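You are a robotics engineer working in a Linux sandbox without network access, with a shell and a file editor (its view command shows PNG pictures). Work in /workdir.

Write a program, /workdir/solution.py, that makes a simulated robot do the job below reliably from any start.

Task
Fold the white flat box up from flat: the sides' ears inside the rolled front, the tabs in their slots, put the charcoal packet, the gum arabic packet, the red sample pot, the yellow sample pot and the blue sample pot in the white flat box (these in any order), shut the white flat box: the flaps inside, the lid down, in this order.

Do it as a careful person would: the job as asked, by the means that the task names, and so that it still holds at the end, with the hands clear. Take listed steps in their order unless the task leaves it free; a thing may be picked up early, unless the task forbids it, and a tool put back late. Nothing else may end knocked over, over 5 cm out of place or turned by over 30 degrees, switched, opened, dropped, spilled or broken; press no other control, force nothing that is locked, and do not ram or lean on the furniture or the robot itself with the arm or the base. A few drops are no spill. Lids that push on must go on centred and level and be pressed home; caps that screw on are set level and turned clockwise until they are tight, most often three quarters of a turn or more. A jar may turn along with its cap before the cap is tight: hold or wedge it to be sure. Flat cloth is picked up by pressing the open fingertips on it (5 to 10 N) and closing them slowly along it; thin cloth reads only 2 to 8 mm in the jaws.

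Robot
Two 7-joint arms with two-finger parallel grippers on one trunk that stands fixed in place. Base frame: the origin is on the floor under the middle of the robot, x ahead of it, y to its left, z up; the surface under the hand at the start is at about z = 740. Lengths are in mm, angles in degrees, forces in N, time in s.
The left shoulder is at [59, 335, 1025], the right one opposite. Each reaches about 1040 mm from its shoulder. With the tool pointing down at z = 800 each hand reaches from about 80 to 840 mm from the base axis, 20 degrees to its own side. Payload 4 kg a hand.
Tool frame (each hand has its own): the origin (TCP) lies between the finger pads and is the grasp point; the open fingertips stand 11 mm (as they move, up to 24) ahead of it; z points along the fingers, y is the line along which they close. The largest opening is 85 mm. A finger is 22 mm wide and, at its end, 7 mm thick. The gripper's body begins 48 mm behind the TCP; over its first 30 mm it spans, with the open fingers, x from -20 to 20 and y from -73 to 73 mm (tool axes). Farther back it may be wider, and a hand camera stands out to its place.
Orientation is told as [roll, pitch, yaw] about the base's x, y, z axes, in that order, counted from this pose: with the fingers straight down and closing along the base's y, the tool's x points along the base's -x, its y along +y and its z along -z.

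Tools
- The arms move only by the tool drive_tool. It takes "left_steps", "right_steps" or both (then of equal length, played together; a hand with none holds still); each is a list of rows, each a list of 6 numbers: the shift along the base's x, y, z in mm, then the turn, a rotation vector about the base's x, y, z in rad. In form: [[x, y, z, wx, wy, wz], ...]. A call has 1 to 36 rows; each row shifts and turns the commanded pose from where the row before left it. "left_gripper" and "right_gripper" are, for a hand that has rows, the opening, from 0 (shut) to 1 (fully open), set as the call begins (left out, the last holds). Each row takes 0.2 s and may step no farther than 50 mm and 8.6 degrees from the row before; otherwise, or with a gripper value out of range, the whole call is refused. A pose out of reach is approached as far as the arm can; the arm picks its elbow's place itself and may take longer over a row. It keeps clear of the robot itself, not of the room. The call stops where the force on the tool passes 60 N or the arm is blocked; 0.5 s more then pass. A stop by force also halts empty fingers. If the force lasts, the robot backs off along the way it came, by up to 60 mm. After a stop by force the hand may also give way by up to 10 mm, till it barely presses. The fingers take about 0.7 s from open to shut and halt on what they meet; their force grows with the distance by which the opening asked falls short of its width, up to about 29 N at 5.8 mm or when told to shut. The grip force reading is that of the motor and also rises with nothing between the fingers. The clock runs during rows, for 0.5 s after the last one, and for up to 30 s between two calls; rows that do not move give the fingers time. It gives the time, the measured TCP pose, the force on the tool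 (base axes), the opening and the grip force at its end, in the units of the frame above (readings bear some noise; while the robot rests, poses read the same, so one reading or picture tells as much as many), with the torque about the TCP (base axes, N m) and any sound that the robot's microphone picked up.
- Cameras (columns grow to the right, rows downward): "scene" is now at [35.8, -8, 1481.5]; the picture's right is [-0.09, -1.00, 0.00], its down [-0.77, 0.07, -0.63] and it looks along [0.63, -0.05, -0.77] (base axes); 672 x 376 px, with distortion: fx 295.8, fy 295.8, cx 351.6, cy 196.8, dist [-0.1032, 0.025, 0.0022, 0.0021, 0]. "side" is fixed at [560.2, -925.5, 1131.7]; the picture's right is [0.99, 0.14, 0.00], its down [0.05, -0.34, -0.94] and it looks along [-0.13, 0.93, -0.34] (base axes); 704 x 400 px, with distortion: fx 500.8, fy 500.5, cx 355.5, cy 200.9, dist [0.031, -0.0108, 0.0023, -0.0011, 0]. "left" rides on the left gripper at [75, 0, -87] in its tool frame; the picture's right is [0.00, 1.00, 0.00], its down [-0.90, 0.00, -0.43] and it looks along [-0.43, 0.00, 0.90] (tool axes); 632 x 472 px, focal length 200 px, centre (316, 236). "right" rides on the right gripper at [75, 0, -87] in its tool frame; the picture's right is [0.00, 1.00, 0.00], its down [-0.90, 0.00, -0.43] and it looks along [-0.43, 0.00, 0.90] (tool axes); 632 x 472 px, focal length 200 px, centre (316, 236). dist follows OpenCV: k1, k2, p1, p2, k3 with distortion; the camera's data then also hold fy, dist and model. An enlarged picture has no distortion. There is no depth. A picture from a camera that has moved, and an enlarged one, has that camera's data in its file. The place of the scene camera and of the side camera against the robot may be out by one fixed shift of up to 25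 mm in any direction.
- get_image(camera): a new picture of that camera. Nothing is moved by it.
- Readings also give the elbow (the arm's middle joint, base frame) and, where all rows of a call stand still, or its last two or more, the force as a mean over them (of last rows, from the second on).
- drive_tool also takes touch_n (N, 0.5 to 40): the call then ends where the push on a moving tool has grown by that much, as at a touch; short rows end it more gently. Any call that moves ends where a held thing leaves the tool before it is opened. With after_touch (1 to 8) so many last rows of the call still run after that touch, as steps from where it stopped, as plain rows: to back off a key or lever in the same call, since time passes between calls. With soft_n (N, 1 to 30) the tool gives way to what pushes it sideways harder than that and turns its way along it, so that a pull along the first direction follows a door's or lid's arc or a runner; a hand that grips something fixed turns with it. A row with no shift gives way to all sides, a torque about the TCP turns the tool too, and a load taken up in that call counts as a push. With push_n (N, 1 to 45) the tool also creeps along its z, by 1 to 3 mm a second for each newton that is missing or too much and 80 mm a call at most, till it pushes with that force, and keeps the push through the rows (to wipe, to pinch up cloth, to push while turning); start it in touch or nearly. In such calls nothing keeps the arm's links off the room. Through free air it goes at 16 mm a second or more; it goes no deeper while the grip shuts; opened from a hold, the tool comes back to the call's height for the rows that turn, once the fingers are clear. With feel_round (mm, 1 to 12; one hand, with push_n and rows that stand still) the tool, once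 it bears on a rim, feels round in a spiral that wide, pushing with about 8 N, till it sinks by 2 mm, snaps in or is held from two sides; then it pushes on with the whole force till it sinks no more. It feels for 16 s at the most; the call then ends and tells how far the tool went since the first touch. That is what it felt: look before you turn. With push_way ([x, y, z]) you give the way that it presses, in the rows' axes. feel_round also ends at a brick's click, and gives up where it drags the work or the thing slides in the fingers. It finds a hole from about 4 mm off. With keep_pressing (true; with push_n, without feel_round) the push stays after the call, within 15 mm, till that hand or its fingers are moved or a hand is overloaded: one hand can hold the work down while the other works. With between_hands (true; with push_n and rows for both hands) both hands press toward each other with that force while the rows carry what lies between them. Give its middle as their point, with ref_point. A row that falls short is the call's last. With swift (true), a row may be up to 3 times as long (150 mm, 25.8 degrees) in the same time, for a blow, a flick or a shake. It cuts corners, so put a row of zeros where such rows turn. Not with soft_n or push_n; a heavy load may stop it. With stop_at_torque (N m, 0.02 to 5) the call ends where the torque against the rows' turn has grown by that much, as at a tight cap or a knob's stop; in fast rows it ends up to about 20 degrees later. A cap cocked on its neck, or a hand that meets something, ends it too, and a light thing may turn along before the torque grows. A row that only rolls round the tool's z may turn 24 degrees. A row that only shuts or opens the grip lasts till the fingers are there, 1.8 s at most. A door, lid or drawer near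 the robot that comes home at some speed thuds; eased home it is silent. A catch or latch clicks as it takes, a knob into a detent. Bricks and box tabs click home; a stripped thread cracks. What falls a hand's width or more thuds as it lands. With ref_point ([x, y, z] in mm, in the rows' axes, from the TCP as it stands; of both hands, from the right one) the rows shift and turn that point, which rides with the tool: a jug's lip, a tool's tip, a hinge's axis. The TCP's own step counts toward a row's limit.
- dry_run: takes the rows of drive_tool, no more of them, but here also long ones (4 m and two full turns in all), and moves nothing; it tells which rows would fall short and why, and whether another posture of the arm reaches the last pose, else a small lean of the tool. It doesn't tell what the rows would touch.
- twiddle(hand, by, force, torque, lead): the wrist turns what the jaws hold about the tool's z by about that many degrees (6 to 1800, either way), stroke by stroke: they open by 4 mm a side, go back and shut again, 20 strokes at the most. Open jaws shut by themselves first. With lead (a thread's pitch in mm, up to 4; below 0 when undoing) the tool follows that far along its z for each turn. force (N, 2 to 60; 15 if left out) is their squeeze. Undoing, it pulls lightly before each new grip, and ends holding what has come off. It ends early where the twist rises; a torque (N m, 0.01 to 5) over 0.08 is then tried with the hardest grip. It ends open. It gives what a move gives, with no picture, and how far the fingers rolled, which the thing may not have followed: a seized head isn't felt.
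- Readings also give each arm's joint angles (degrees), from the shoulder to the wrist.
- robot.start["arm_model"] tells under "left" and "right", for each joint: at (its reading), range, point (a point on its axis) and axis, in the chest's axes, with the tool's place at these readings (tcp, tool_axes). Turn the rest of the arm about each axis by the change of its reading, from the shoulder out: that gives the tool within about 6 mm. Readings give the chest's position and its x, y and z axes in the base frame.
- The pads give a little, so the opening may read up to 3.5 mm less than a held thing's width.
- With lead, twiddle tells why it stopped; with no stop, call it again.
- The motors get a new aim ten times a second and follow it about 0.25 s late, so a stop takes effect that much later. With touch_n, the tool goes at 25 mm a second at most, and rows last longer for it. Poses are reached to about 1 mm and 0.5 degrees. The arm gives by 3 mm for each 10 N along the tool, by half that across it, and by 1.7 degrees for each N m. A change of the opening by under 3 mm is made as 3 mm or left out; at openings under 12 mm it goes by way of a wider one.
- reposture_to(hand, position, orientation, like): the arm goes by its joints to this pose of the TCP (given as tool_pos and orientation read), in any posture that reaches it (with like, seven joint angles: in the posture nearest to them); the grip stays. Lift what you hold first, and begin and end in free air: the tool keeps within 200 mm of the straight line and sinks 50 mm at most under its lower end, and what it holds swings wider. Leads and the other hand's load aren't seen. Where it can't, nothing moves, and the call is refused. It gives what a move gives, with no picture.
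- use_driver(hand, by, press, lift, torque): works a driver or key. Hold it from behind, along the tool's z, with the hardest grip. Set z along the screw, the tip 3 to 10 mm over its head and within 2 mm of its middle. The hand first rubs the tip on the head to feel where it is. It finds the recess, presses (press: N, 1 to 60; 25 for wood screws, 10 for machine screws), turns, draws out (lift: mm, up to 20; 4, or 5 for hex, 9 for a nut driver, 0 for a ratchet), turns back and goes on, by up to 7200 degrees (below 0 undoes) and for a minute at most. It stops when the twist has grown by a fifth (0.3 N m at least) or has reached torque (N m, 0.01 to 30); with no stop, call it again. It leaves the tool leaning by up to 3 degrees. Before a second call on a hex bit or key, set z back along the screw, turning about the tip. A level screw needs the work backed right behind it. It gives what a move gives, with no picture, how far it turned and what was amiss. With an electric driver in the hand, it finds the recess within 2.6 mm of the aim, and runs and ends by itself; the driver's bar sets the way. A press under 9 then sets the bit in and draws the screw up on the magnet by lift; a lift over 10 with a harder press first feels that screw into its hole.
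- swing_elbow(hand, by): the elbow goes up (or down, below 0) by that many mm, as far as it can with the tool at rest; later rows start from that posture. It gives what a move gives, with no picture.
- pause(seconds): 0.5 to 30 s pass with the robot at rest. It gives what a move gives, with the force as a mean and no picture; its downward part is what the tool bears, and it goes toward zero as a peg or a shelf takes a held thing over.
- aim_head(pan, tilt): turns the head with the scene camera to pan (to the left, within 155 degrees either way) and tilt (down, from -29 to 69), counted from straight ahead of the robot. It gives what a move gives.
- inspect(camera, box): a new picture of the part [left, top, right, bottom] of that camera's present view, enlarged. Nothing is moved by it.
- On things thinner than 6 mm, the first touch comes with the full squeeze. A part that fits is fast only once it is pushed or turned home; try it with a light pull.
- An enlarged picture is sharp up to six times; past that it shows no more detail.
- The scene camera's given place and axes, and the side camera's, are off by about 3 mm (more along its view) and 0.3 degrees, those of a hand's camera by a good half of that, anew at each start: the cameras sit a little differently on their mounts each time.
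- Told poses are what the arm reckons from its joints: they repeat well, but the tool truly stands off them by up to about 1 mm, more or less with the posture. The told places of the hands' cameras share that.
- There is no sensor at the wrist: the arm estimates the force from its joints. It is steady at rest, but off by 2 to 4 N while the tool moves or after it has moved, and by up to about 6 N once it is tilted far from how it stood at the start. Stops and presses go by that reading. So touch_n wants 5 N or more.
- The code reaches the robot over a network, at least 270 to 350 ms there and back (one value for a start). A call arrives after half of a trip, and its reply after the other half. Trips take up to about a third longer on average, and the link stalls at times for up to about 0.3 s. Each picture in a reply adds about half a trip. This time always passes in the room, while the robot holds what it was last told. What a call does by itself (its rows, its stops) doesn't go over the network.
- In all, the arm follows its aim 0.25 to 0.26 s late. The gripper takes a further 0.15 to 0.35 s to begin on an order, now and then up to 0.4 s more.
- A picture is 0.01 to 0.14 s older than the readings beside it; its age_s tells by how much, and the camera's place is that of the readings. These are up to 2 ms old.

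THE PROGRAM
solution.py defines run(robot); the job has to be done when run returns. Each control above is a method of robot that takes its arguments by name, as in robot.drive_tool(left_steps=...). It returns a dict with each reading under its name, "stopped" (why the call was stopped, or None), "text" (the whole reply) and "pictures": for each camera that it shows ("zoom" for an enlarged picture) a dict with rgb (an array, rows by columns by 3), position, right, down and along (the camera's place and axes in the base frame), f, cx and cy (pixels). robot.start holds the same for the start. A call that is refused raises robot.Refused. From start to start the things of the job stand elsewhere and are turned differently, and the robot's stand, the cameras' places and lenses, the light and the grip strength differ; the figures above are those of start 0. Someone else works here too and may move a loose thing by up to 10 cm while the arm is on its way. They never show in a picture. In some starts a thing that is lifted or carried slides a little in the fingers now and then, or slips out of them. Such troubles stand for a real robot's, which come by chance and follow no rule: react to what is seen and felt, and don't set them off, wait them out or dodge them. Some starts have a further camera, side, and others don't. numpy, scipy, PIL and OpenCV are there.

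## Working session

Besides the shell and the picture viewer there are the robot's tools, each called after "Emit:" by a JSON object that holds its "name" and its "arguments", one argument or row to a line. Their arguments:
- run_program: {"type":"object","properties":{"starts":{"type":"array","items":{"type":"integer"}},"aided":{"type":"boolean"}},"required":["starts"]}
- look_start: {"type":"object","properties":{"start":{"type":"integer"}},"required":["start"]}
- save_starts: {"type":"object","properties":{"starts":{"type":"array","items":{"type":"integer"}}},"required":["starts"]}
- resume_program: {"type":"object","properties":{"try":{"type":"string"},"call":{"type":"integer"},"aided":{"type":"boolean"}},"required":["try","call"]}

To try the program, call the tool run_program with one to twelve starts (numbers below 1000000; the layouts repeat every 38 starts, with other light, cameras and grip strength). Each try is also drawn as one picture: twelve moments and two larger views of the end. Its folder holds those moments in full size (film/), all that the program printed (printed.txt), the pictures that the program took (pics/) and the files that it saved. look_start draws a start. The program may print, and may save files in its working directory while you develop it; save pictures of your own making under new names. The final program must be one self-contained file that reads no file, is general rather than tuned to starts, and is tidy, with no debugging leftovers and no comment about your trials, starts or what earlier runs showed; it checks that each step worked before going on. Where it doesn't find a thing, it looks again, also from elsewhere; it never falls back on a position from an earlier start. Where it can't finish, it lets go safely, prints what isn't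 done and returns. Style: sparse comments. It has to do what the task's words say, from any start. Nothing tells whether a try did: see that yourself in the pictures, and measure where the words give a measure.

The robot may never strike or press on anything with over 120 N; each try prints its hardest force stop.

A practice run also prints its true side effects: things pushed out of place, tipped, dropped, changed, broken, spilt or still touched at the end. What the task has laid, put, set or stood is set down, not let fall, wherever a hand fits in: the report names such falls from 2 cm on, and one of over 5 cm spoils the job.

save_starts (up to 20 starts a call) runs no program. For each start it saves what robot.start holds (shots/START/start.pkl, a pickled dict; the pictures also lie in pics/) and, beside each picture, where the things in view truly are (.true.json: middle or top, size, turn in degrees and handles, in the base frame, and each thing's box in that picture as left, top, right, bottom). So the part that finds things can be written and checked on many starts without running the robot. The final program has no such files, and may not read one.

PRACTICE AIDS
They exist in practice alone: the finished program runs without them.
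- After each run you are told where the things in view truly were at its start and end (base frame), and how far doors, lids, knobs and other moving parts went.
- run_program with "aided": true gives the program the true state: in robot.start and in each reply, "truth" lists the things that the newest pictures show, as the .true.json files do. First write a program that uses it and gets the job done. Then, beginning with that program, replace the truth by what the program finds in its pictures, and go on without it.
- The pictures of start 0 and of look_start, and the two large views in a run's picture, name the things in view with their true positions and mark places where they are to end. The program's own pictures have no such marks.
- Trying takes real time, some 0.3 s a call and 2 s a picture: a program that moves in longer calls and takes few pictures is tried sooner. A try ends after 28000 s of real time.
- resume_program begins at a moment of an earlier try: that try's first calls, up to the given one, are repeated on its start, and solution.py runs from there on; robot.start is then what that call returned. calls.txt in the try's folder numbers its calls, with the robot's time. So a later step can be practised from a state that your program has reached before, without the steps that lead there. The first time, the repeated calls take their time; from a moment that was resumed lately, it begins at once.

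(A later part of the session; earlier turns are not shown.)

View /workdir/runs/058_start43/film.png

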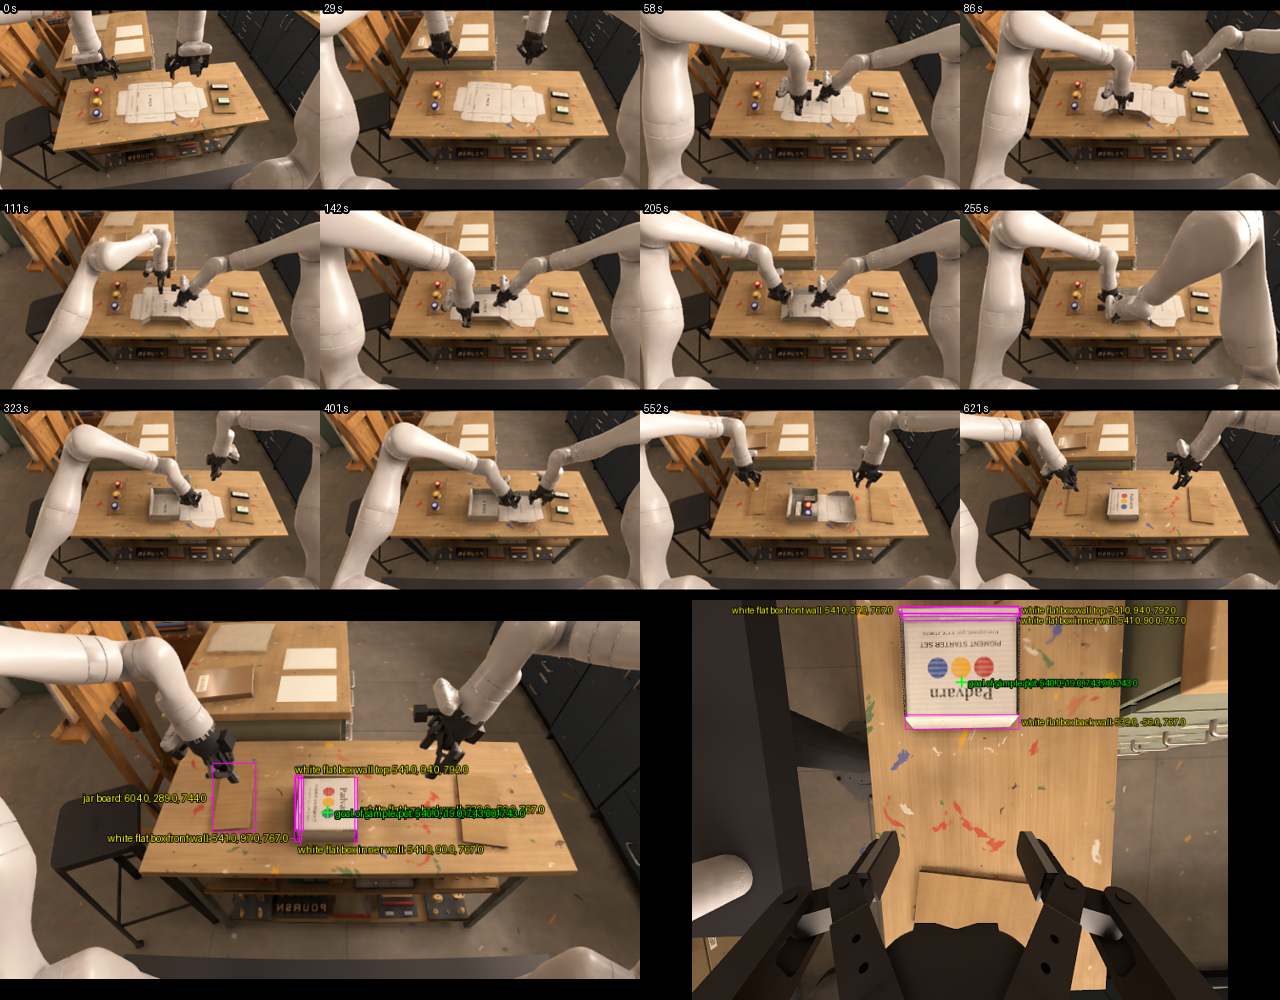

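Emit:
{"name": "run_program", "arguments": {
  "starts": [44,45,47,48,49,50,51,52,53,54,55,56],
  "aided": true
}}

```text
start 44: the program ran to its end; ended at 641 s after 326 calls; force stops 0; side effects: none; picture: runs/059_start44/film.png
truly, at the start (base frame, mm): white flat box middle [597.0, -2.0, 741.0], turned -176.0 degrees; charcoal packet middle [685.0, -416.0, 757.0], turned -50.0 degrees; white flat box inside top [597.0, -3.0, 743.0], turned -176.0 degrees; gum arabic packet middle [605.0, -483.0, 758.0], turned -50.0 degrees; sample pot middle [700.0, 292.0, 763.0], turned -97.0 degrees; sample pot middle [621.0, 302.0, 763.0], turned -97.0 degrees; sample pot middle [541.0, 312.0, 763.0], turned -97.0 degrees; white flat box inner wall middle [585.0, 158.0, 741.0], turned to -0.0 degrees (shut 90.0, open 0.0); jar board middle [621.0, 302.0, 744.0], turned -97.0 degrees; white flat box right front ear middle [475.0, 92.0, 741.0], turned to -0.0 degrees (shut 90.0, open 0.0); white flat box wall top middle [587.0, 129.0, 741.0], turned to -0.0 degrees (shut 90.0, open 0.0); white flat box front wall middle [589.0, 100.0, 741.0], turned to -0.0 degrees (shut 90.0, open 0.0); white flat box right back ear middle [490.0, -111.0, 741.0], turned to 0.0 degrees (shut 90.0, open 0.0); white flat box right lid wing middle [508.0, -211.0, 741.0], turned to 0.0 degrees (shut 90.0, open 0.0); white flat box right side middle [483.0, -10.0, 741.0], turned to 0.0 degrees (shut 90.0, open 0.0); white flat box left front ear middle [704.0, 109.0, 741.0], turned to -0.0 degrees (shut 90.0, open 0.0)
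truly, at the end (base frame, mm): white flat box middle [550.0, 23.0, 741.0], turned -175.0 degrees; charcoal packet middle [523.0, 48.0, 752.0], turned 5.0 degrees; white flat box inside top [550.0, 21.0, 743.0], turned -175.0 degrees; gum arabic packet middle [597.0, -5.0, 753.0], turned -85.0 degrees; sample pot middle [548.0, -3.0, 758.0], turned -89.0 degrees; sample pot middle [602.0, 52.0, 758.0], turned -89.0 degrees; sample pot middle [497.0, -8.0, 758.0], turned -89.0 degrees; jar board middle [621.0, 302.0, 744.0], turned -97.0 degrees; white flat box wall top middle [544.0, 96.0, 792.0], turned to 93.0 degrees (shut 90.0, open 0.0); white flat box front wall middle [543.0, 99.0, 767.0], turned to 89.5 degrees (shut 90.0, open 0.0); white flat box inner wall middle [544.0, 92.0, 767.0], turned to 86.2 degrees (shut 90.0, open 0.0); white flat box lid flap middle [544.0, 88.0, 765.0], turned to 89.1 degrees (shut 90.0, open 0.0); white flat box left front ear middle [603.0, 101.0, 767.0], turned to 89.6 degrees (shut 90.0, open 0.0); white flat box right front ear middle [484.0, 90.0, 767.0], turned to 89.6 degrees (shut 90.0, open 0.0); white flat box back wall middle [557.0, -53.0, 767.0], turned to 90.5 degrees (shut 90.0, open 0.0); white flat box right back ear middle [496.0, -56.0, 767.0], turned to 90.0 degrees (shut 90.0, open 0.0)
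truly, parts that move: white flat box inner wall turns from 90 (shut) to 0 (open) degrees: -0 at the start, -1.3 to 109.3 on the way, 86.2 at the end; white flat box right front ear turns from 90 (shut) to 0 (open) degrees: -0 at the start, -68.3 to 159.1 on the way, 89.6 at the end; white flat box wall top turns from 90 (shut) to 0 (open) degrees: -0 at the start, -0 to 112.5 on the way, 93 at the end; white flat box front wall turns from 90 (shut) to 0 (open) degrees: -0 at the start, -0 to 91.2 on the way, 89.5 at the end; white flat box right back ear turns from 90 (shut) to 0 (open) degrees: 0 at the start, -68.2 to 161.6 on the way, 90 at the end; white flat box right lid wing turns from 90 (shut) to 0 (open) degrees: 0 at the start, 0 to 101.2 on the way, 87.9 at the end; white flat box right side turns from 90 (shut) to 0 (open) degrees: 0 at the start, 0 to 159 on the way, 89.5 at the end; white flat box left front ear turns from 90 (shut) to 0 (open) degrees: -0 at the start, -64.8 to 158.8 on the way, 89.6 at the end
   stop 237 stopped in row 16 (right hand): the force on the tool changed by as much as was asked; the commanded pose now 
   footing None MOVED
The box is folded, packed and shut.

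start 45: the program ran to its end; ended at 481 s after 262 calls; force stops 0; side effects: set gum was dropped, not set down; gum arabic packet was let fall 6 cm into its place; picture: runs/059_start45/film.png
truly, at the start (base frame, mm): white flat box middle [601.0, 23.0, 741.0], turned -174.0 degrees; charcoal packet middle [726.0, -381.0, 757.0], turned -69.0 degrees; white flat box inside top [601.0, 21.0, 743.0], turned -174.0 degrees; gum arabic packet middle [628.0, -419.0, 758.0], turned -69.0 degrees; sample pot middle [725.0, 392.0, 763.0], turned -84.0 degrees; sample pot middle [646.0, 383.0, 763.0], turned -84.0 degrees; sample pot middle [566.0, 374.0, 763.0], turned -84.0 degrees; white flat box right lid wing middle [517.0, -189.0, 741.0], turned to 0.0 degrees (shut 90.0, open 0.0); white flat box right back ear middle [497.0, -90.0, 741.0], turned to 0.0 degrees (shut 90.0, open 0.0); white flat box lid middle [620.0, -175.0, 741.0], turned to 0.0 degrees (shut 90.0, open 0.0); white flat box lid flap middle [629.0, -267.0, 741.0], turned to 0.0 degrees (shut 90.0, open 0.0); white flat box back wall middle [611.0, -79.0, 741.0], turned to -0.0 degrees (shut 90.0, open 0.0); white flat box right side middle [487.0, 12.0, 741.0], turned to 0.0 degrees (shut 90.0, open 0.0); white flat box inner wall middle [585.0, 182.0, 741.0], turned to -0.0 degrees (shut 90.0, open 0.0); white flat box left lid wing middle [724.0, -168.0, 741.0], turned to 0.0 degrees (shut 90.0, open 0.0); white flat box right front ear middle [477.0, 114.0, 741.0], turned to -0.0 degrees (shut 90.0, open 0.0)
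truly, at the end (base frame, mm): white flat box middle [549.0, 49.0, 742.0], turned -178.0 degrees; charcoal packet middle [726.0, -381.0, 757.0], turned -69.0 degrees; white flat box inside top [549.0, 47.0, 743.0], turned -178.0 degrees; gum arabic packet middle [604.0, -107.0, 753.0], turned -89.0 degrees; sample pot middle [725.0, 392.0, 763.0], turned -84.0 degrees; sample pot middle [646.0, 383.0, 763.0], turned -84.0 degrees; sample pot middle [566.0, 374.0, 763.0], turned -84.0 degrees; white flat box left lid wing middle [646.0, -151.0, 760.0], turned to 72.0 degrees (shut 90.0, open 0.0); white flat box left back ear middle [612.0, -23.0, 767.0], turned to 88.5 degrees (shut 90.0, open 0.0); white flat box lid middle [555.0, -151.0, 741.0], turned to 0.0 degrees (shut 90.0, open 0.0); white flat box back wall middle [552.0, -54.0, 742.0], turned to -0.1 degrees (shut 90.0, open 0.0); white flat box lid flap middle [558.0, -222.0, 763.0], turned to 90.4 degrees (shut 90.0, open 0.0); white flat box right back ear middle [490.0, -27.0, 768.0], turned to 88.7 degrees (shut 90.0, open 0.0); white flat box right lid wing middle [459.0, -157.0, 757.0], turned to 51.8 degrees (shut 90.0, open 0.0); white flat box left side middle [638.0, 52.0, 767.0], turned to 89.3 degrees (shut 90.0, open 0.0); white flat box right side middle [459.0, 46.0, 767.0], turned to 88.8 degrees (shut 90.0, open 0.0)
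truly, parts that move: white flat box right lid wing turns from 90 (shut) to 0 (open) degrees: 0 at the start, 0 to 102.2 on the way, 51.8 at the end; white flat box right back ear turns from 90 (shut) to 0 (open) degrees: 0 at the start, -71.2 to 159.8 on the way, 88.7 at the end; white flat box lid turns from 90 (shut) to 0 (open) degrees: 0 at the start, -0.6 to 0.2 on the way, 0 at the end; white flat box lid flap turns from 90 (shut) to 0 (open) degrees: 0 at the start, 0 to 171.5 on the way, 90.4 at the end; white flat box back wall turns from 90 (shut) to 0 (open) degrees: -0 at the start, -0.5 to 0.9 on the way, -0.1 at the end; white flat box right side turns from 90 (shut) to 0 (open) degrees: 0 at the start, 0 to 159.4 on the way, 88.8 at the end; white flat box inner wall turns from 90 (shut) to 0 (open) degrees: -0 at the start, -1.2 to 109 on the way, 97.8 at the end; white flat box left lid wing turns from 90 (shut) to 0 (open) degrees: 0 at the start, 0 to 172 on the way, 72 at the end
put the gum arabic packet in the box: it slipped out of the fingers
   stop 243 stopped in row 9 (right hand): the force on the tool changed by as much as was asked; the commanded pose now l
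   FAILED ATTEMPT 244 put the gum arabic packet in the box
   stop 250 stopped in row 9 (right hand): the force on the tool changed by as much as was asked; the commanded pose now l
   FAILED ATTEMPT 251 put the gum arabic packet in the box
   stop 257 stopped in row 10 (right hand): the force on the tool changed by as much as was asked; the commanded pose now 
   FAILED ATTEMPT 258 put the gum arabic packet in the box
Stopped: could not put the gum arabic packet in the box. Not done: pack the box, shut the box

start 47: the program ran to its end; ended at 682 s after 335 calls; force stops 0; side effects: none; picture: runs/059_start47/film.png
truly, at the start (base frame, mm): white flat box middle [634.0, 139.0, 741.0], turned 174.0 degrees; charcoal packet middle [628.0, -253.0, 757.0], turned -99.0 degrees; white flat box inside top [633.0, 137.0, 743.0], turned 174.0 degrees; gum arabic packet middle [524.0, -236.0, 758.0], turned -99.0 degrees; sample pot middle [678.0, 434.0, 763.0], turned -94.0 degrees; sample pot middle [598.0, 440.0, 763.0], turned -94.0 degrees; sample pot middle [519.0, 446.0, 763.0], turned -94.0 degrees; white flat box right front ear middle [530.0, 252.0, 741.0], turned to -0.0 degrees (shut 90.0, open 0.0); jar board middle [598.0, 440.0, 744.0], turned -94.0 degrees; white flat box inner wall middle [649.0, 298.0, 741.0], turned to -0.0 degrees (shut 90.0, open 0.0); white flat box right lid wing middle [510.0, -53.0, 741.0], turned to 0.0 degrees (shut 90.0, open 0.0); white flat box wall top middle [646.0, 269.0, 741.0], turned to -0.0 degrees (shut 90.0, open 0.0); white flat box front wall middle [644.0, 241.0, 741.0], turned to -0.0 degrees (shut 90.0, open 0.0); white flat box right side middle [519.0, 150.0, 741.0], turned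 to 0.0 degrees (shut 90.0, open 0.0); white flat box lid flap middle [605.0, -151.0, 741.0], turned to 0.0 degrees (shut 90.0, open 0.0); white flat box right back ear middle [510.0, 49.0, 741.0], turned to 0.0 degrees (shut 90.0, open 0.0)
truly, at the end (base frame, mm): white flat box middle [512.0, 162.0, 741.0], turned -167.0 degrees; charcoal packet middle [479.0, 180.0, 752.0], turned 14.0 degrees; white flat box inside top [512.0, 160.0, 743.0], turned -167.0 degrees; gum arabic packet middle [561.0, 143.0, 753.0], turned -76.0 degrees; sample pot middle [513.0, 135.0, 758.0], turned -90.0 degrees; sample pot middle [559.0, 200.0, 758.0], turned -92.0 degrees; sample pot middle [464.0, 123.0, 758.0], turned -96.0 degrees; white flat box wall top middle [495.0, 233.0, 793.0], turned to 83.2 degrees (shut 90.0, open 0.0); white flat box front wall middle [494.0, 237.0, 767.0], turned to 89.5 degrees (shut 90.0, open 0.0); white flat box inner wall middle [495.0, 230.0, 768.0], turned to 95.9 degrees (shut 90.0, open 0.0); white flat box lid flap middle [496.0, 226.0, 765.0], turned to 90.5 degrees (shut 90.0, open 0.0); white flat box left front ear middle [553.0, 247.0, 767.0], turned to 89.6 degrees (shut 90.0, open 0.0); white flat box right front ear middle [436.0, 219.0, 767.0], turned to 89.6 degrees (shut 90.0, open 0.0); jar board middle [598.0, 440.0, 744.0], turned -94.0 degrees; white flat box back wall middle [529.0, 88.0, 767.0], turned to 90.5 degrees (shut 90.0, open 0.0); white flat box lid middle [513.0, 157.0, 789.0], turned to 92.2 degrees (shut 90.0, open 0.0)
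truly, parts that move: white flat box right front ear turns from 90 (shut) to 0 (open) degrees: -0 at the start, -57.9 to 157.9 on the way, 89.6 at the end; white flat box inner wall turns from 90 (shut) to 0 (open) degrees: -0 at the start, -1.3 to 108.4 on the way, 95.9 at the end; white flat box right lid wing turns from 90 (shut) to 0 (open) degrees: 0 at the start, 0 to 101.5 on the way, 87.9 at the end; white flat box wall top turns from 90 (shut) to 0 (open) degrees: -0 at the start, -0 to 120.8 on the way, 83.2 at the end; white flat box front wall turns from 90 (shut) to 0 (open) degrees: -0 at the start, -0 to 91.3 on the way, 89.5 at the end; white flat box right side turns from 90 (shut) to 0 (open) degrees: 0 at the start, 0 to 155.4 on the way, 89.5 at the end; white flat box lid flap turns from 90 (shut) to 0 (open) degrees: 0 at the start, 0 to 170.6 on the way, 90.5 at the end; white flat box right back ear turns from 90 (shut) to 0 (open) degrees: 0 at the start, -57.9 to 160 on the way, 86.8 at the end
   footing None MOVED
   stop 282 stopped in row 16 (left hand): the force on the tool changed by as much as was asked; the commanded pose now l
The box is folded, packed and shut.

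start 48: the program ran to its end; ended at 605 s after 317 calls; force stops 0; side effects: none; picture: runs/059_start48/film.png
truly, at the start (base frame, mm): white flat box middle [491.0, -9.0, 741.0], turned 155.0 degrees; charcoal packet middle [544.0, -397.0, 757.0], turned -78.0 degrees; white flat box inside top [491.0, -11.0, 743.0], turned 155.0 degrees; gum arabic packet middle [441.0, -419.0, 758.0], turned -78.0 degrees; sample pot middle [588.0, 377.0, 763.0], turned -56.0 degrees; sample pot middle [521.0, 333.0, 763.0], turned -56.0 degrees; sample pot middle [454.0, 289.0, 763.0], turned -56.0 degrees; white flat box lid middle [407.0, -190.0, 741.0], turned to 0.0 degrees (shut 90.0, open 0.0); white flat box back wall middle [448.0, -102.0, 741.0], turned to -0.0 degrees (shut 90.0, open 0.0); white flat box left lid wing middle [500.0, -237.0, 741.0], turned to 0.0 degrees (shut 90.0, open 0.0); white flat box left back ear middle [552.0, -150.0, 741.0], turned to 0.0 degrees (shut 90.0, open 0.0); white flat box right lid wing middle [312.0, -149.0, 741.0], turned to 0.0 degrees (shut 90.0, open 0.0); white flat box lid flap middle [368.0, -274.0, 741.0], turned to 0.0 degrees (shut 90.0, open 0.0); white flat box right back ear middle [345.0, -53.0, 741.0], turned to 0.0 degrees (shut 90.0, open 0.0); jar board middle [521.0, 333.0, 744.0], turned -56.0 degrees; white flat box right front ear middle [431.0, 132.0, 741.0], turned to -0.0 degrees (shut 90.0, open 0.0)
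truly, at the end (base frame, mm): white flat box middle [478.0, 16.0, 741.0], turned 179.0 degrees; charcoal packet middle [453.0, 41.0, 752.0], turned -1.0 degrees; white flat box inside top [478.0, 14.0, 743.0], turned 179.0 degrees; gum arabic packet middle [522.0, -17.0, 753.0], turned -91.0 degrees; sample pot middle [472.0, -11.0, 758.0], turned -62.0 degrees; sample pot middle [536.0, 40.0, 758.0], turned -57.0 degrees; sample pot middle [423.0, -11.0, 758.0], turned -51.0 degrees; jar board middle [521.0, 333.0, 744.0], turned -56.0 degrees; white flat box wall top middle [479.0, 89.0, 793.0], turned to 83.0 degrees (shut 90.0, open 0.0); white flat box front wall middle [479.0, 92.0, 767.0], turned to 89.5 degrees (shut 90.0, open 0.0); white flat box inner wall middle [479.0, 85.0, 768.0], turned to 96.1 degrees (shut 90.0, open 0.0); white flat box lid flap middle [479.0, 82.0, 765.0], turned to 88.9 degrees (shut 90.0, open 0.0); white flat box left front ear middle [539.0, 88.0, 767.0], turned to 89.6 degrees (shut 90.0, open 0.0); white flat box right front ear middle [419.0, 90.0, 767.0], turned to 89.6 degrees (shut 90.0, open 0.0); white flat box back wall middle [477.0, -61.0, 767.0], turned to 90.5 degrees (shut 90.0, open 0.0); white flat box lid middle [478.0, 11.0, 789.0], turned to 92.2 degrees (shut 90.0, open 0.0)
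truly, parts that move: white flat box lid turns from 90 (shut) to 0 (open) degrees: 0 at the start, -0.8 to 92.2 on the way, 92.2 at the end; white flat box back wall turns from 90 (shut) to 0 (open) degrees: -0 at the start, -0.7 to 90.5 on the way, 90.5 at the end; white flat box left lid wing turns from 90 (shut) to 0 (open) degrees: 0 at the start, 0 to 172 on the way, 91.8 at the end; white flat box left back ear turns from 90 (shut) to 0 (open) degrees: 0 at the start, -51.5 to 159.1 on the way, 85.8 at the end; white flat box right lid wing turns from 90 (shut) to 0 (open) degrees: 0 at the start, 0 to 100.6 on the way, 87.9 at the end; white flat box lid flap turns from 90 (shut) to 0 (open) degrees: 0 at the start, 0 to 168.6 on the way, 88.9 at the end; white flat box right back ear turns from 90 (shut) to 0 (open) degrees: 0 at the start, -47 to 159.4 on the way, 86.3 at the end; white flat box right front ear turns from 90 (shut) to 0 (open) degrees: -0 at the start, -47.1 to 160.9 on the way, 89.6 at the end
The box is folded, packed and shut.

start 49: the program ran to its end; ended at 650 s after 321 calls; force stops 0; side effects: none; picture: runs/059_start49/film.png
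truly, at the start (base frame, mm): white flat box middle [543.0, 93.0, 741.0], turned 175.0 degrees; charcoal packet middle [618.0, -288.0, 757.0], turned -84.0 degrees; white flat box inside top [542.0, 91.0, 743.0], turned 175.0 degrees; gum arabic packet middle [513.0, -299.0, 758.0], turned -84.0 degrees; sample pot middle [660.0, 383.0, 763.0], turned -89.0 degrees; sample pot middle [580.0, 382.0, 763.0], turned -89.0 degrees; sample pot middle [500.0, 381.0, 763.0], turned -89.0 degrees; white flat box lid middle [526.0, -106.0, 741.0], turned to 0.0 degrees (shut 90.0, open 0.0); white flat box lid flap middle [518.0, -198.0, 741.0], turned to 0.0 degrees (shut 90.0, open 0.0); white flat box left lid wing middle [629.0, -118.0, 741.0], turned to 0.0 degrees (shut 90.0, open 0.0); white flat box right lid wing middle [422.0, -100.0, 741.0], turned to 0.0 degrees (shut 90.0, open 0.0); jar board middle [580.0, 382.0, 744.0], turned -89.0 degrees; white flat box back wall middle [534.0, -9.0, 741.0], turned to -0.0 degrees (shut 90.0, open 0.0); goods board middle [563.0, -294.0, 744.0], turned -84.0 degrees; white flat box inner wall middle [556.0, 252.0, 741.0], turned to -0.0 degrees (shut 90.0, open 0.0); white flat box left back ear middle [648.0, -18.0, 741.0], turned to 0.0 degrees (shut 90.0, open 0.0)
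truly, at the end (base frame, mm): white flat box middle [536.0, 120.0, 741.0], turned -180.0 degrees; charcoal packet middle [510.0, 147.0, 752.0], turned 0.0 degrees; white flat box inside top [536.0, 119.0, 743.0], turned -180.0 degrees; gum arabic packet middle [581.0, 91.0, 753.0], turned -90.0 degrees; sample pot middle [531.0, 95.0, 758.0], turned -94.0 degrees; sample pot middle [590.0, 146.0, 758.0], turned -105.0 degrees; sample pot middle [482.0, 94.0, 758.0], turned -96.0 degrees; jar board middle [580.0, 382.0, 744.0], turned -89.0 degrees; white flat box wall top middle [536.0, 194.0, 793.0], turned to 82.5 degrees (shut 90.0, open 0.0); white flat box front wall middle [536.0, 197.0, 767.0], turned to 89.5 degrees (shut 90.0, open 0.0); white flat box inner wall middle [536.0, 190.0, 768.0], turned to 96.6 degrees (shut 90.0, open 0.0); white flat box lid flap middle [536.0, 186.0, 765.0], turned to 89.7 degrees (shut 90.0, open 0.0); white flat box left front ear middle [596.0, 194.0, 767.0], turned to 89.6 degrees (shut 90.0, open 0.0); white flat box right front ear middle [476.0, 193.0, 767.0], turned to 89.6 degrees (shut 90.0, open 0.0); white flat box back wall middle [537.0, 44.0, 767.0], turned to 90.5 degrees (shut 90.0, open 0.0); white flat box right back ear middle [476.0, 47.0, 767.0], turned to 90.0 degrees (shut 90.0, open 0.0)
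truly, parts that move: white flat box lid turns from 90 (shut) to 0 (open) degrees: 0 at the start, -0.9 to 92.2 on the way, 92.2 at the end; white flat box lid flap turns from 90 (shut) to 0 (open) degrees: 0 at the start, 0 to 169.2 on the way, 89.7 at the end; white flat box left lid wing turns from 90 (shut) to 0 (open) degrees: 0 at the start, 0 to 172 on the way, 91.8 at the end; white flat box right lid wing turns from 90 (shut) to 0 (open) degrees: 0 at the start, 0 to 101 on the way, 87.9 at the end; white flat box back wall turns from 90 (shut) to 0 (open) degrees: -0 at the start, -0.5 to 90.5 on the way, 90.5 at the end; white flat box inner wall turns from 90 (shut) to 0 (open) degrees: -0 at the start, -1.3 to 108.3 on the way, 96.6 at the end; white flat box left back ear turns from 90 (shut) to 0 (open) degrees: 0 at the start, -53.9 to 159.1 on the way, 86 at the end; white flat box front wall turns from 90 (shut) to 0 (open) degrees: -0 at the start, -0 to 91.4 on the way, 89.5 at the end
   stop 241 stopped in row 16 (right hand): the force on the tool changed by as much as was asked; the commanded pose now 
put the yellow sample pot in the box: it slipped out of the fingers
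The box is folded, packed and shut.

start 50: the program ran to its end; ended at 608 s after 315 calls; force stops 0; side effects: none; picture: runs/059_start50/film.png
truly, at the start (base frame, mm): white flat box middle [547.0, -9.0, 741.0], turned 175.0 degrees; charcoal packet middle [574.0, -411.0, 757.0], turned -86.0 degrees; white flat box inside top [547.0, -11.0, 743.0], turned 175.0 degrees; gum arabic packet middle [470.0, -419.0, 758.0], turned -86.0 degrees; sample pot middle [612.0, 267.0, 763.0], turned -106.0 degrees; sample pot middle [535.0, 288.0, 763.0], turned -106.0 degrees; sample pot middle [458.0, 310.0, 763.0], turned -106.0 degrees; white flat box lid middle [529.0, -207.0, 741.0], turned to 0.0 degrees (shut 90.0, open 0.0); white flat box back wall middle [538.0, -111.0, 741.0], turned to -0.0 degrees (shut 90.0, open 0.0); white flat box right lid wing middle [425.0, -201.0, 741.0], turned to 0.0 degrees (shut 90.0, open 0.0); white flat box right back ear middle [424.0, -100.0, 741.0], turned to 0.0 degrees (shut 90.0, open 0.0); white flat box left lid wing middle [632.0, -220.0, 741.0], turned to 0.0 degrees (shut 90.0, open 0.0); white flat box lid flap middle [520.0, -299.0, 741.0], turned to 0.0 degrees (shut 90.0, open 0.0); white flat box left back ear middle [652.0, -121.0, 741.0], turned to 0.0 degrees (shut 90.0, open 0.0); white flat box inner wall middle [562.0, 150.0, 741.0], turned to -0.0 degrees (shut 90.0, open 0.0); white flat box wall top middle [559.0, 122.0, 741.0], turned to -0.0 degrees (shut 90.0, open 0.0)
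truly, at the end (base frame, mm): white flat box middle [517.0, -1.0, 741.0], turned -178.0 degrees; charcoal packet middle [490.0, 21.0, 752.0], turned 2.0 degrees; white flat box inside top [517.0, -3.0, 743.0], turned -178.0 degrees; gum arabic packet middle [563.0, -32.0, 753.0], turned -88.0 degrees; sample pot middle [512.0, -27.0, 758.0], turned -96.0 degrees; sample pot middle [572.0, 27.0, 758.0], turned -98.0 degrees; sample pot middle [462.0, -29.0, 758.0], turned -100.0 degrees; jar board middle [535.0, 288.0, 744.0], turned -106.0 degrees; white flat box wall top middle [514.0, 72.0, 792.0], turned to 91.9 degrees (shut 90.0, open 0.0); white flat box front wall middle [513.0, 75.0, 767.0], turned to 89.4 degrees (shut 90.0, open 0.0); white flat box inner wall middle [514.0, 68.0, 767.0], turned to 87.3 degrees (shut 90.0, open 0.0); white flat box lid flap middle [514.0, 64.0, 765.0], turned to 89.8 degrees (shut 90.0, open 0.0); white flat box left front ear middle [573.0, 74.0, 767.0], turned to 89.6 degrees (shut 90.0, open 0.0); white flat box right front ear middle [454.0, 70.0, 767.0], turned to 89.6 degrees (shut 90.0, open 0.0); white flat box back wall middle [520.0, -78.0, 767.0], turned to 90.5 degrees (shut 90.0, open 0.0); white flat box lid middle [517.0, -6.0, 789.0], turned to 92.2 degrees (shut 90.0, open 0.0)
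truly, parts that move: white flat box lid turns from 90 (shut) to 0 (open) degrees: 0 at the start, -2.6 to 92.2 on the way, 92.2 at the end; white flat box back wall turns from 90 (shut) to 0 (open) degrees: -0 at the start, -1.5 to 90.5 on the way, 90.5 at the end; white flat box right lid wing turns from 90 (shut) to 0 (open) degrees: 0 at the start, 0 to 101.8 on the way, 87.9 at the end; white flat box right back ear turns from 90 (shut) to 0 (open) degrees: 0 at the start, -60.2 to 159.3 on the way, 86.1 at the end; white flat box left lid wing turns from 90 (shut) to 0 (open) degrees: 0 at the start, 0 to 172 on the way, 91.6 at the end; white flat box lid flap turns from 90 (shut) to 0 (open) degrees: 0 at the start, 0 to 170.4 on the way, 89.8 at the end; white flat box left back ear turns from 90 (shut) to 0 (open) degrees: 0 at the start, -52.5 to 159.5 on the way, 86.6 at the end; white flat box inner wall turns from 90 (shut) to 0 (open) degrees: -0 at the start, -1.4 to 110.7 on the way, 87.3 at the end
The box is folded, packed and shut.

start 51: the program ran to its end; ended at 635 s after 328 calls; force stops 0; side effects: none; picture: runs/059_start51/film.png
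truly, at the start (base frame, mm): white flat box middle [623.0, -9.0, 741.0], turned 179.0 degrees; charcoal packet middle [705.0, -512.0, 757.0], turned -141.0 degrees; white flat box inside top [623.0, -10.0, 743.0], turned 179.0 degrees; gum arabic packet middle [639.0, -431.0, 758.0], turned -141.0 degrees; sample pot middle [634.0, 275.0, 763.0], turned -150.0 degrees; sample pot middle [593.0, 344.0, 763.0], turned -150.0 degrees; sample pot middle [553.0, 413.0, 763.0], turned -150.0 degrees; white flat box right lid wing middle [515.0, -208.0, 741.0], turned to 0.0 degrees (shut 90.0, open 0.0); white flat box lid middle [619.0, -208.0, 741.0], turned to 0.0 degrees (shut 90.0, open 0.0); white flat box right front ear middle [511.0, 97.0, 741.0], turned to -0.0 degrees (shut 90.0, open 0.0); white flat box right back ear middle [506.0, -108.0, 741.0], turned to 0.0 degrees (shut 90.0, open 0.0); white flat box lid flap middle [616.0, -300.0, 741.0], turned to 0.0 degrees (shut 90.0, open 0.0); jar board middle [593.0, 344.0, 744.0], turned -150.0 degrees; white flat box inner wall middle [627.0, 151.0, 741.0], turned to -0.0 degrees (shut 90.0, open 0.0); white flat box wall top middle [626.0, 123.0, 741.0], turned to -0.0 degrees (shut 90.0, open 0.0); white flat box back wall middle [621.0, -111.0, 741.0], turned to -0.0 degrees (shut 90.0, open 0.0)
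truly, at the end (base frame, mm): white flat box middle [549.0, -11.0, 741.0], turned -174.0 degrees; charcoal packet middle [523.0, 12.0, 752.0], turned -175.0 degrees; white flat box inside top [549.0, -13.0, 743.0], turned -174.0 degrees; gum arabic packet middle [596.0, -40.0, 753.0], turned 95.0 degrees; sample pot middle [545.0, -37.0, 758.0], turned -137.0 degrees; sample pot middle [601.0, 19.0, 758.0], turned -145.0 degrees; sample pot middle [497.0, -42.0, 758.0], turned -138.0 degrees; white flat box wall top middle [541.0, 62.0, 793.0], turned to 82.0 degrees (shut 90.0, open 0.0); white flat box front wall middle [541.0, 66.0, 767.0], turned to 89.5 degrees (shut 90.0, open 0.0); white flat box inner wall middle [542.0, 59.0, 768.0], turned to 97.1 degrees (shut 90.0, open 0.0); white flat box lid flap middle [542.0, 55.0, 765.0], turned to 89.8 degrees (shut 90.0, open 0.0); white flat box left front ear middle [601.0, 68.0, 767.0], turned to 89.6 degrees (shut 90.0, open 0.0); white flat box right front ear middle [482.0, 56.0, 767.0], turned to 89.6 degrees (shut 90.0, open 0.0); jar board middle [593.0, 344.0, 744.0], turned -150.0 degrees; white flat box back wall middle [556.0, -87.0, 767.0], turned to 90.5 degrees (shut 90.0, open 0.0); white flat box lid middle [549.0, -15.0, 789.0], turned to 92.2 degrees (shut 90.0, open 0.0)
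truly, parts that move: white flat box right lid wing turns from 90 (shut) to 0 (open) degrees: 0 at the start, 0 to 100.1 on the way, 87.9 at the end; white flat box lid turns from 90 (shut) to 0 (open) degrees: 0 at the start, -2.6 to 92.2 on the way, 92.2 at the end; white flat box right front ear turns from 90 (shut) to 0 (open) degrees: -0 at the start, -48.2 to 159.4 on the way, 89.6 at the end; white flat box right back ear turns from 90 (shut) to 0 (open) degrees: 0 at the start, -48.2 to 158.7 on the way, 85.6 at the end; white flat box lid flap turns from 90 (shut) to 0 (open) degrees: 0 at the start, 0 to 169.6 on the way, 89.8 at the end; white flat box inner wall turns from 90 (shut) to 0 (open) degrees: -0 at the start, -1.7 to 108.8 on the way, 97.1 at the end; white flat box wall top turns from 90 (shut) to 0 (open) degrees: -0 at the start, -0 to 120.4 on the way, 82 at the end; white flat box back wall turns from 90 (shut) to 0 (open) degrees: -0 at the start, -0.6 to 90.5 on the way, 90.5 at the end
The box is folded, packed and shut.

start 52: the program ran to its end; ended at 637 s after 325 calls; force stops 0; side effects: none; picture: runs/059_start52/film.png
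truly, at the start (base frame, mm): white flat box middle [636.0, 26.0, 741.0], turned 166.0 degrees; charcoal packet middle [663.0, -372.0, 757.0], turned -45.0 degrees; white flat box inside top [636.0, 25.0, 743.0], turned 166.0 degrees; gum arabic packet middle [589.0, -446.0, 758.0], turned -45.0 degrees; sample pot middle [628.0, 461.0, 763.0], turned -26.0 degrees; sample pot middle [593.0, 390.0, 763.0], turned -26.0 degrees; sample pot middle [557.0, 318.0, 763.0], turned -26.0 degrees; white flat box right lid wing middle [487.0, -145.0, 741.0], turned to 0.0 degrees (shut 90.0, open 0.0); white flat box lid middle [589.0, -167.0, 741.0], turned to 0.0 degrees (shut 90.0, open 0.0); white flat box lid flap middle [567.0, -257.0, 741.0], turned to 0.0 degrees (shut 90.0, open 0.0); white flat box right back ear middle [501.0, -45.0, 741.0], turned to 0.0 degrees (shut 90.0, open 0.0); white flat box back wall middle [612.0, -73.0, 741.0], turned to -0.0 degrees (shut 90.0, open 0.0); white flat box left lid wing middle [689.0, -195.0, 741.0], turned to 0.0 degrees (shut 90.0, open 0.0); white flat box right front ear middle [550.0, 153.0, 741.0], turned to -0.0 degrees (shut 90.0, open 0.0); white flat box left back ear middle [723.0, -100.0, 741.0], turned to 0.0 degrees (shut 90.0, open 0.0); white flat box right side middle [525.0, 54.0, 741.0], turned to 0.0 degrees (shut 90.0, open 0.0)
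truly, at the end (base frame, mm): white flat box middle [570.0, 61.0, 741.0], turned -178.0 degrees; charcoal packet middle [544.0, 85.0, 752.0], turned 1.0 degrees; white flat box inside top [570.0, 59.0, 743.0], turned -178.0 degrees; gum arabic packet middle [616.0, 29.0, 753.0], turned -89.0 degrees; sample pot middle [564.0, 34.0, 758.0], turned -37.0 degrees; sample pot middle [622.0, 86.0, 758.0], turned -31.0 degrees; sample pot middle [514.0, 33.0, 758.0], turned -38.0 degrees; white flat box wall top middle [568.0, 134.0, 793.0], turned to 82.6 degrees (shut 90.0, open 0.0); jar board middle [593.0, 390.0, 744.0], turned -26.0 degrees; white flat box front wall middle [567.0, 138.0, 767.0], turned to 89.5 degrees (shut 90.0, open 0.0); white flat box inner wall middle [568.0, 130.0, 768.0], turned to 96.5 degrees (shut 90.0, open 0.0); white flat box lid flap middle [568.0, 127.0, 765.0], turned to 89.1 degrees (shut 90.0, open 0.0); white flat box left front ear middle [627.0, 136.0, 767.0], turned to 89.6 degrees (shut 90.0, open 0.0); white flat box right front ear middle [508.0, 132.0, 767.0], turned to 89.6 degrees (shut 90.0, open 0.0); white flat box back wall middle [572.0, -16.0, 767.0], turned to 90.5 degrees (shut 90.0, open 0.0); white flat box lid middle [570.0, 56.0, 789.0], turned to 92.2 degrees (shut 90.0, open 0.0)
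truly, parts that move: white flat box right lid wing turns from 90 (shut) to 0 (open) degrees: 0 at the start, 0 to 99.4 on the way, 87.9 at the end; white flat box lid turns from 90 (shut) to 0 (open) degrees: 0 at the start, -2.7 to 92.2 on the way, 92.2 at the end; white flat box lid flap turns from 90 (shut) to 0 (open) degrees: 0 at the start, 0 to 168.4 on the way, 89.1 at the end; white flat box right back ear turns from 90 (shut) to 0 (open) degrees: 0 at the start, -75.7 to 158.5 on the way, 86.3 at the end; white flat box back wall turns from 90 (shut) to 0 (open) degrees: -0 at the start, -0.6 to 90.5 on the way, 90.5 at the end; white flat box left lid wing turns from 90 (shut) to 0 (open) degrees: 0 at the start, 0 to 172 on the way, 91.7 at the end; white flat box right front ear turns from 90 (shut) to 0 (open) degrees: -0 at the start, -75.7 to 158.7 on the way, 89.6 at the end; white flat box left back ear turns from 90 (shut) to 0 (open) degrees: 0 at the start, -51.5 to 159.3 on the way, 85.9 at the end
The box is folded, packed and shut.

start 53: the program ran to its end; ended at 649 s after 347 calls; force stops 0; side effects: none; picture: runs/059_start53/film.png
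truly, at the start (base frame, mm): white flat box middle [550.0, -16.0, 741.0], turned -179.0 degrees; charcoal packet middle [603.0, -403.0, 757.0], turned -92.0 degrees; white flat box inside top [550.0, -18.0, 743.0], turned -179.0 degrees; gum arabic packet middle [498.0, -399.0, 758.0], turned -92.0 degrees; sample pot middle [634.0, 295.0, 763.0], turned -90.0 degrees; sample pot middle [554.0, 295.0, 763.0], turned -90.0 degrees; sample pot middle [474.0, 294.0, 763.0], turned -90.0 degrees; jar board middle [554.0, 295.0, 744.0], turned -90.0 degrees; white flat box inner wall middle [547.0, 144.0, 741.0], turned to -0.0 degrees (shut 90.0, open 0.0); white flat box wall top middle [547.0, 115.0, 741.0], turned to -0.0 degrees (shut 90.0, open 0.0); white flat box front wall middle [548.0, 86.0, 741.0], turned to -0.0 degrees (shut 90.0, open 0.0); white flat box right front ear middle [433.0, 85.0, 741.0], turned to -0.0 degrees (shut 90.0, open 0.0); white flat box right lid wing middle [449.0, -220.0, 741.0], turned to 0.0 degrees (shut 90.0, open 0.0); white flat box lid middle [553.0, -215.0, 741.0], turned to 0.0 degrees (shut 90.0, open 0.0); white flat box lid flap middle [555.0, -308.0, 741.0], turned to 0.0 degrees (shut 90.0, open 0.0); white flat box right back ear middle [437.0, -120.0, 741.0], turned to 0.0 degrees (shut 90.0, open 0.0)
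truly, at the end (base frame, mm): white flat box middle [530.0, 20.0, 741.0], turned -179.0 degrees; charcoal packet middle [505.0, 45.0, 752.0], turned 1.0 degrees; white flat box inside top [530.0, 18.0, 743.0], turned -179.0 degrees; gum arabic packet middle [575.0, -11.0, 753.0], turned -89.0 degrees; sample pot middle [526.0, -5.0, 758.0], turned -85.0 degrees; sample pot middle [584.0, 43.0, 758.0], turned 3.0 degrees; sample pot middle [477.0, -8.0, 758.0], turned -83.0 degrees; jar board middle [554.0, 295.0, 744.0], turned -90.0 degrees; white flat box wall top middle [529.0, 93.0, 792.0], turned to 91.5 degrees (shut 90.0, open 0.0); white flat box front wall middle [529.0, 96.0, 767.0], turned to 89.4 degrees (shut 90.0, open 0.0); white flat box inner wall middle [529.0, 89.0, 767.0], turned to 87.7 degrees (shut 90.0, open 0.0); white flat box lid flap middle [529.0, 85.0, 765.0], turned to 91.2 degrees (shut 90.0, open 0.0); white flat box left front ear middle [589.0, 94.0, 767.0], turned to 89.6 degrees (shut 90.0, open 0.0); white flat box right front ear middle [469.0, 92.0, 767.0], turned to 89.6 degrees (shut 90.0, open 0.0); white flat box back wall middle [531.0, -57.0, 767.0], turned to 90.5 degrees (shut 90.0, open 0.0); white flat box lid middle [530.0, 15.0, 789.0], turned to 92.2 degrees (shut 90.0, open 0.0)
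truly, parts that move: white flat box inner wall turns from 90 (shut) to 0 (open) degrees: -0 at the start, -0.3 to 109.4 on the way, 87.7 at the end; white flat box wall top turns from 90 (shut) to 0 (open) degrees: -0 at the start, -0.1 to 112.5 on the way, 91.5 at the end; white flat box front wall turns from 90 (shut) to 0 (open) degrees: -0 at the start, -0 to 90.9 on the way, 89.4 at the end; white flat box right front ear turns from 90 (shut) to 0 (open) degrees: -0 at the start, -62.8 to 159.5 on the way, 89.6 at the end; white flat box right lid wing turns from 90 (shut) to 0 (open) degrees: 0 at the start, 0 to 102.3 on the way, 87.9 at the end; white flat box lid turns from 90 (shut) to 0 (open) degrees: 0 at the start, -0.6 to 92.2 on the way, 92.2 at the end; white flat box lid flap turns from 90 (shut) to 0 (open) degrees: 0 at the start, 0 to 172 on the way, 91.2 at the end; white flat box right back ear turns from 90 (shut) to 0 (open) degrees: 0 at the start, -62.8 to 158.9 on the way, 86.9 at the end
put the yellow sample pot in the box: it slipped out of the fingers
The box is folded, packed and shut.

start 54: the program ran to its end; ended at 673 s after 328 calls; force stops 0; side effects: none; picture: runs/059_start54/film.png
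truly, at the start (base frame, mm): white flat box middle [644.0, 84.0, 741.0], turned 180.0 degrees; charcoal packet middle [675.0, -295.0, 757.0], turned -89.0 degrees; white flat box inside top [644.0, 82.0, 743.0], turned 180.0 degrees; gum arabic packet middle [570.0, -297.0, 758.0], turned -89.0 degrees; sample pot middle [751.0, 459.0, 763.0], turned -49.0 degrees; sample pot middle [690.0, 407.0, 763.0], turned -49.0 degrees; sample pot middle [629.0, 354.0, 763.0], turned -49.0 degrees; white flat box right lid wing middle [538.0, -117.0, 741.0], turned to 0.0 degrees (shut 90.0, open 0.0); white flat box right back ear middle [528.0, -17.0, 741.0], turned to 0.0 degrees (shut 90.0, open 0.0); jar board middle [690.0, 407.0, 744.0], turned -49.0 degrees; white flat box right front ear middle [530.0, 188.0, 741.0], turned to -0.0 degrees (shut 90.0, open 0.0); white flat box inner wall middle [645.0, 244.0, 741.0], turned to -0.0 degrees (shut 90.0, open 0.0); white flat box wall top middle [645.0, 215.0, 741.0], turned to -0.0 degrees (shut 90.0, open 0.0); white flat box front wall middle [645.0, 186.0, 741.0], turned to -0.0 degrees (shut 90.0, open 0.0); white flat box lid middle [642.0, -115.0, 741.0], turned to 0.0 degrees (shut 90.0, open 0.0); white flat box right side middle [529.0, 85.0, 741.0], turned to 0.0 degrees (shut 90.0, open 0.0)
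truly, at the end (base frame, mm): white flat box middle [560.0, 98.0, 741.0], turned -161.0 degrees; charcoal packet middle [529.0, 114.0, 752.0], turned 19.0 degrees; white flat box inside top [560.0, 97.0, 743.0], turned -161.0 degrees; gum arabic packet middle [613.0, 82.0, 753.0], turned -71.0 degrees; sample pot middle [562.0, 71.0, 758.0], turned -40.0 degrees; sample pot middle [602.0, 140.0, 758.0], turned -37.0 degrees; sample pot middle [516.0, 55.0, 758.0], turned -32.0 degrees; white flat box wall top middle [536.0, 168.0, 793.0], turned to 82.8 degrees (shut 90.0, open 0.0); white flat box front wall middle [535.0, 171.0, 767.0], turned to 89.5 degrees (shut 90.0, open 0.0); white flat box inner wall middle [537.0, 164.0, 768.0], turned to 96.3 degrees (shut 90.0, open 0.0); white flat box lid flap middle [538.0, 161.0, 765.0], turned to 89.5 degrees (shut 90.0, open 0.0); white flat box left front ear middle [592.0, 187.0, 767.0], turned to 89.6 degrees (shut 90.0, open 0.0); white flat box right front ear middle [479.0, 148.0, 767.0], turned to 89.6 degrees (shut 90.0, open 0.0); white flat box back wall middle [584.0, 26.0, 767.0], turned to 90.5 degrees (shut 90.0, open 0.0); white flat box lid middle [561.0, 94.0, 789.0], turned to 92.2 degrees (shut 90.0, open 0.0); white flat box right back ear middle [526.0, 9.0, 767.0], turned to 90.0 degrees (shut 90.0, open 0.0)
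truly, parts that move: white flat box right lid wing turns from 90 (shut) to 0 (open) degrees: 0 at the start, 0 to 101.1 on the way, 87.9 at the end; white flat box right back ear turns from 90 (shut) to 0 (open) degrees: 0 at the start, -44.8 to 158.7 on the way, 90 at the end; white flat box right front ear turns from 90 (shut) to 0 (open) degrees: -0 at the start, -44.8 to 161.2 on the way, 89.6 at the end; white flat box inner wall turns from 90 (shut) to 0 (open) degrees: -0 at the start, -1.3 to 107.7 on the way, 96.3 at the end; white flat box wall top turns from 90 (shut) to 0 (open) degrees: -0 at the start, -0 to 119.5 on the way, 82.8 at the end; white flat box front wall turns from 90 (shut) to 0 (open) degrees: -0 at the start, -0 to 91.2 on the way, 89.5 at the end; white flat box lid turns from 90 (shut) to 0 (open) degrees: 0 at the start, -2.6 to 92.2 on the way, 92.2 at the end; white flat box right side turns from 90 (shut) to 0 (open) degrees: 0 at the start, 0 to 152.2 on the way, 88.9 at the end
   stop 275 stopped in row 16 (left hand): the force on the tool changed by as much as was asked; the commanded pose now l
The box is folded, packed and shut.

start 55: the program ran to its end; ended at 694 s after 353 calls; force stops 0; side effects: none; picture: runs/059_start55/film.png
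truly, at the start (base frame, mm): white flat box middle [595.0, 141.0, 741.0], turned -172.0 degrees; charcoal packet middle [644.0, -244.0, 757.0], turned -90.0 degrees; white flat box inside top [595.0, 139.0, 743.0], turned -172.0 degrees; gum arabic packet middle [539.0, -244.0, 758.0], turned -90.0 degrees; sample pot middle [731.0, 457.0, 763.0], turned -77.0 degrees; sample pot middle [653.0, 439.0, 763.0], turned -77.0 degrees; sample pot middle [575.0, 421.0, 763.0], turned -77.0 degrees; white flat box inner wall middle [573.0, 299.0, 741.0], turned to -0.0 degrees (shut 90.0, open 0.0); white flat box wall top middle [577.0, 271.0, 741.0], turned to -0.0 degrees (shut 90.0, open 0.0); white flat box front wall middle [581.0, 242.0, 741.0], turned to -0.0 degrees (shut 90.0, open 0.0); white flat box right front ear middle [467.0, 227.0, 741.0], turned to -0.0 degrees (shut 90.0, open 0.0); jar board middle [653.0, 439.0, 744.0], turned -77.0 degrees; white flat box left front ear middle [694.0, 257.0, 741.0], turned to -0.0 degrees (shut 90.0, open 0.0); white flat box right back ear middle [495.0, 24.0, 741.0], turned to 0.0 degrees (shut 90.0, open 0.0); white flat box right lid wing middle [519.0, -74.0, 741.0], turned to 0.0 degrees (shut 90.0, open 0.0); white flat box right side middle [481.0, 125.0, 741.0], turned to 0.0 degrees (shut 90.0, open 0.0)
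truly, at the end (base frame, mm): white flat box middle [518.0, 161.0, 741.0], turned -166.0 degrees; charcoal packet middle [488.0, 180.0, 752.0], turned 13.0 degrees; white flat box inside top [519.0, 159.0, 743.0], turned -166.0 degrees; gum arabic packet middle [567.0, 140.0, 753.0], turned -76.0 degrees; sample pot middle [517.0, 135.0, 758.0], turned -73.0 degrees; sample pot middle [567.0, 200.0, 758.0], turned -73.0 degrees; sample pot middle [472.0, 124.0, 758.0], turned -26.0 degrees; white flat box wall top middle [501.0, 232.0, 792.0], turned to 91.9 degrees (shut 90.0, open 0.0); white flat box front wall middle [500.0, 235.0, 767.0], turned to 89.4 degrees (shut 90.0, open 0.0); white flat box inner wall middle [501.0, 228.0, 767.0], turned to 87.3 degrees (shut 90.0, open 0.0); white flat box lid flap middle [503.0, 224.0, 765.0], turned to 91.5 degrees (shut 90.0, open 0.0); white flat box left front ear middle [559.0, 246.0, 767.0], turned to 89.6 degrees (shut 90.0, open 0.0); white flat box right front ear middle [442.0, 217.0, 767.0], turned to 89.6 degrees (shut 90.0, open 0.0); white flat box back wall middle [537.0, 86.0, 767.0], turned to 90.5 degrees (shut 90.0, open 0.0); jar board middle [653.0, 439.0, 744.0], turned -77.0 degrees; white flat box right back ear middle [477.0, 75.0, 767.0], turned to 90.0 degrees (shut 90.0, open 0.0)
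truly, parts that move: white flat box inner wall turns from 90 (shut) to 0 (open) degrees: -0 at the start, -0.3 to 109.1 on the way, 87.3 at the end; white flat box wall top turns from 90 (shut) to 0 (open) degrees: -0 at the start, -0 to 115.4 on the way, 91.9 at the end; white flat box front wall turns from 90 (shut) to 0 (open) degrees: -0 at the start, -0 to 89.9 on the way, 89.4 at the end; white flat box right front ear turns from 90 (shut) to 0 (open) degrees: -0 at the start, -39.1 to 157.7 on the way, 89.6 at the end; white flat box left front ear turns from 90 (shut) to 0 (open) degrees: -0 at the start, -46.1 to 157.4 on the way, 89.6 at the end; white flat box right back ear turns from 90 (shut) to 0 (open) degrees: 0 at the start, -39 to 159.6 on the way, 90 at the end; white flat box right lid wing turns from 90 (shut) to 0 (open) degrees: 0 at the start, 0 to 102.9 on the way, 87.9 at the end; white flat box right side turns from 90 (shut) to 0 (open) degrees: 0 at the start, 0 to 150.5 on the way, 89.6 at the end
   footing None MOVED
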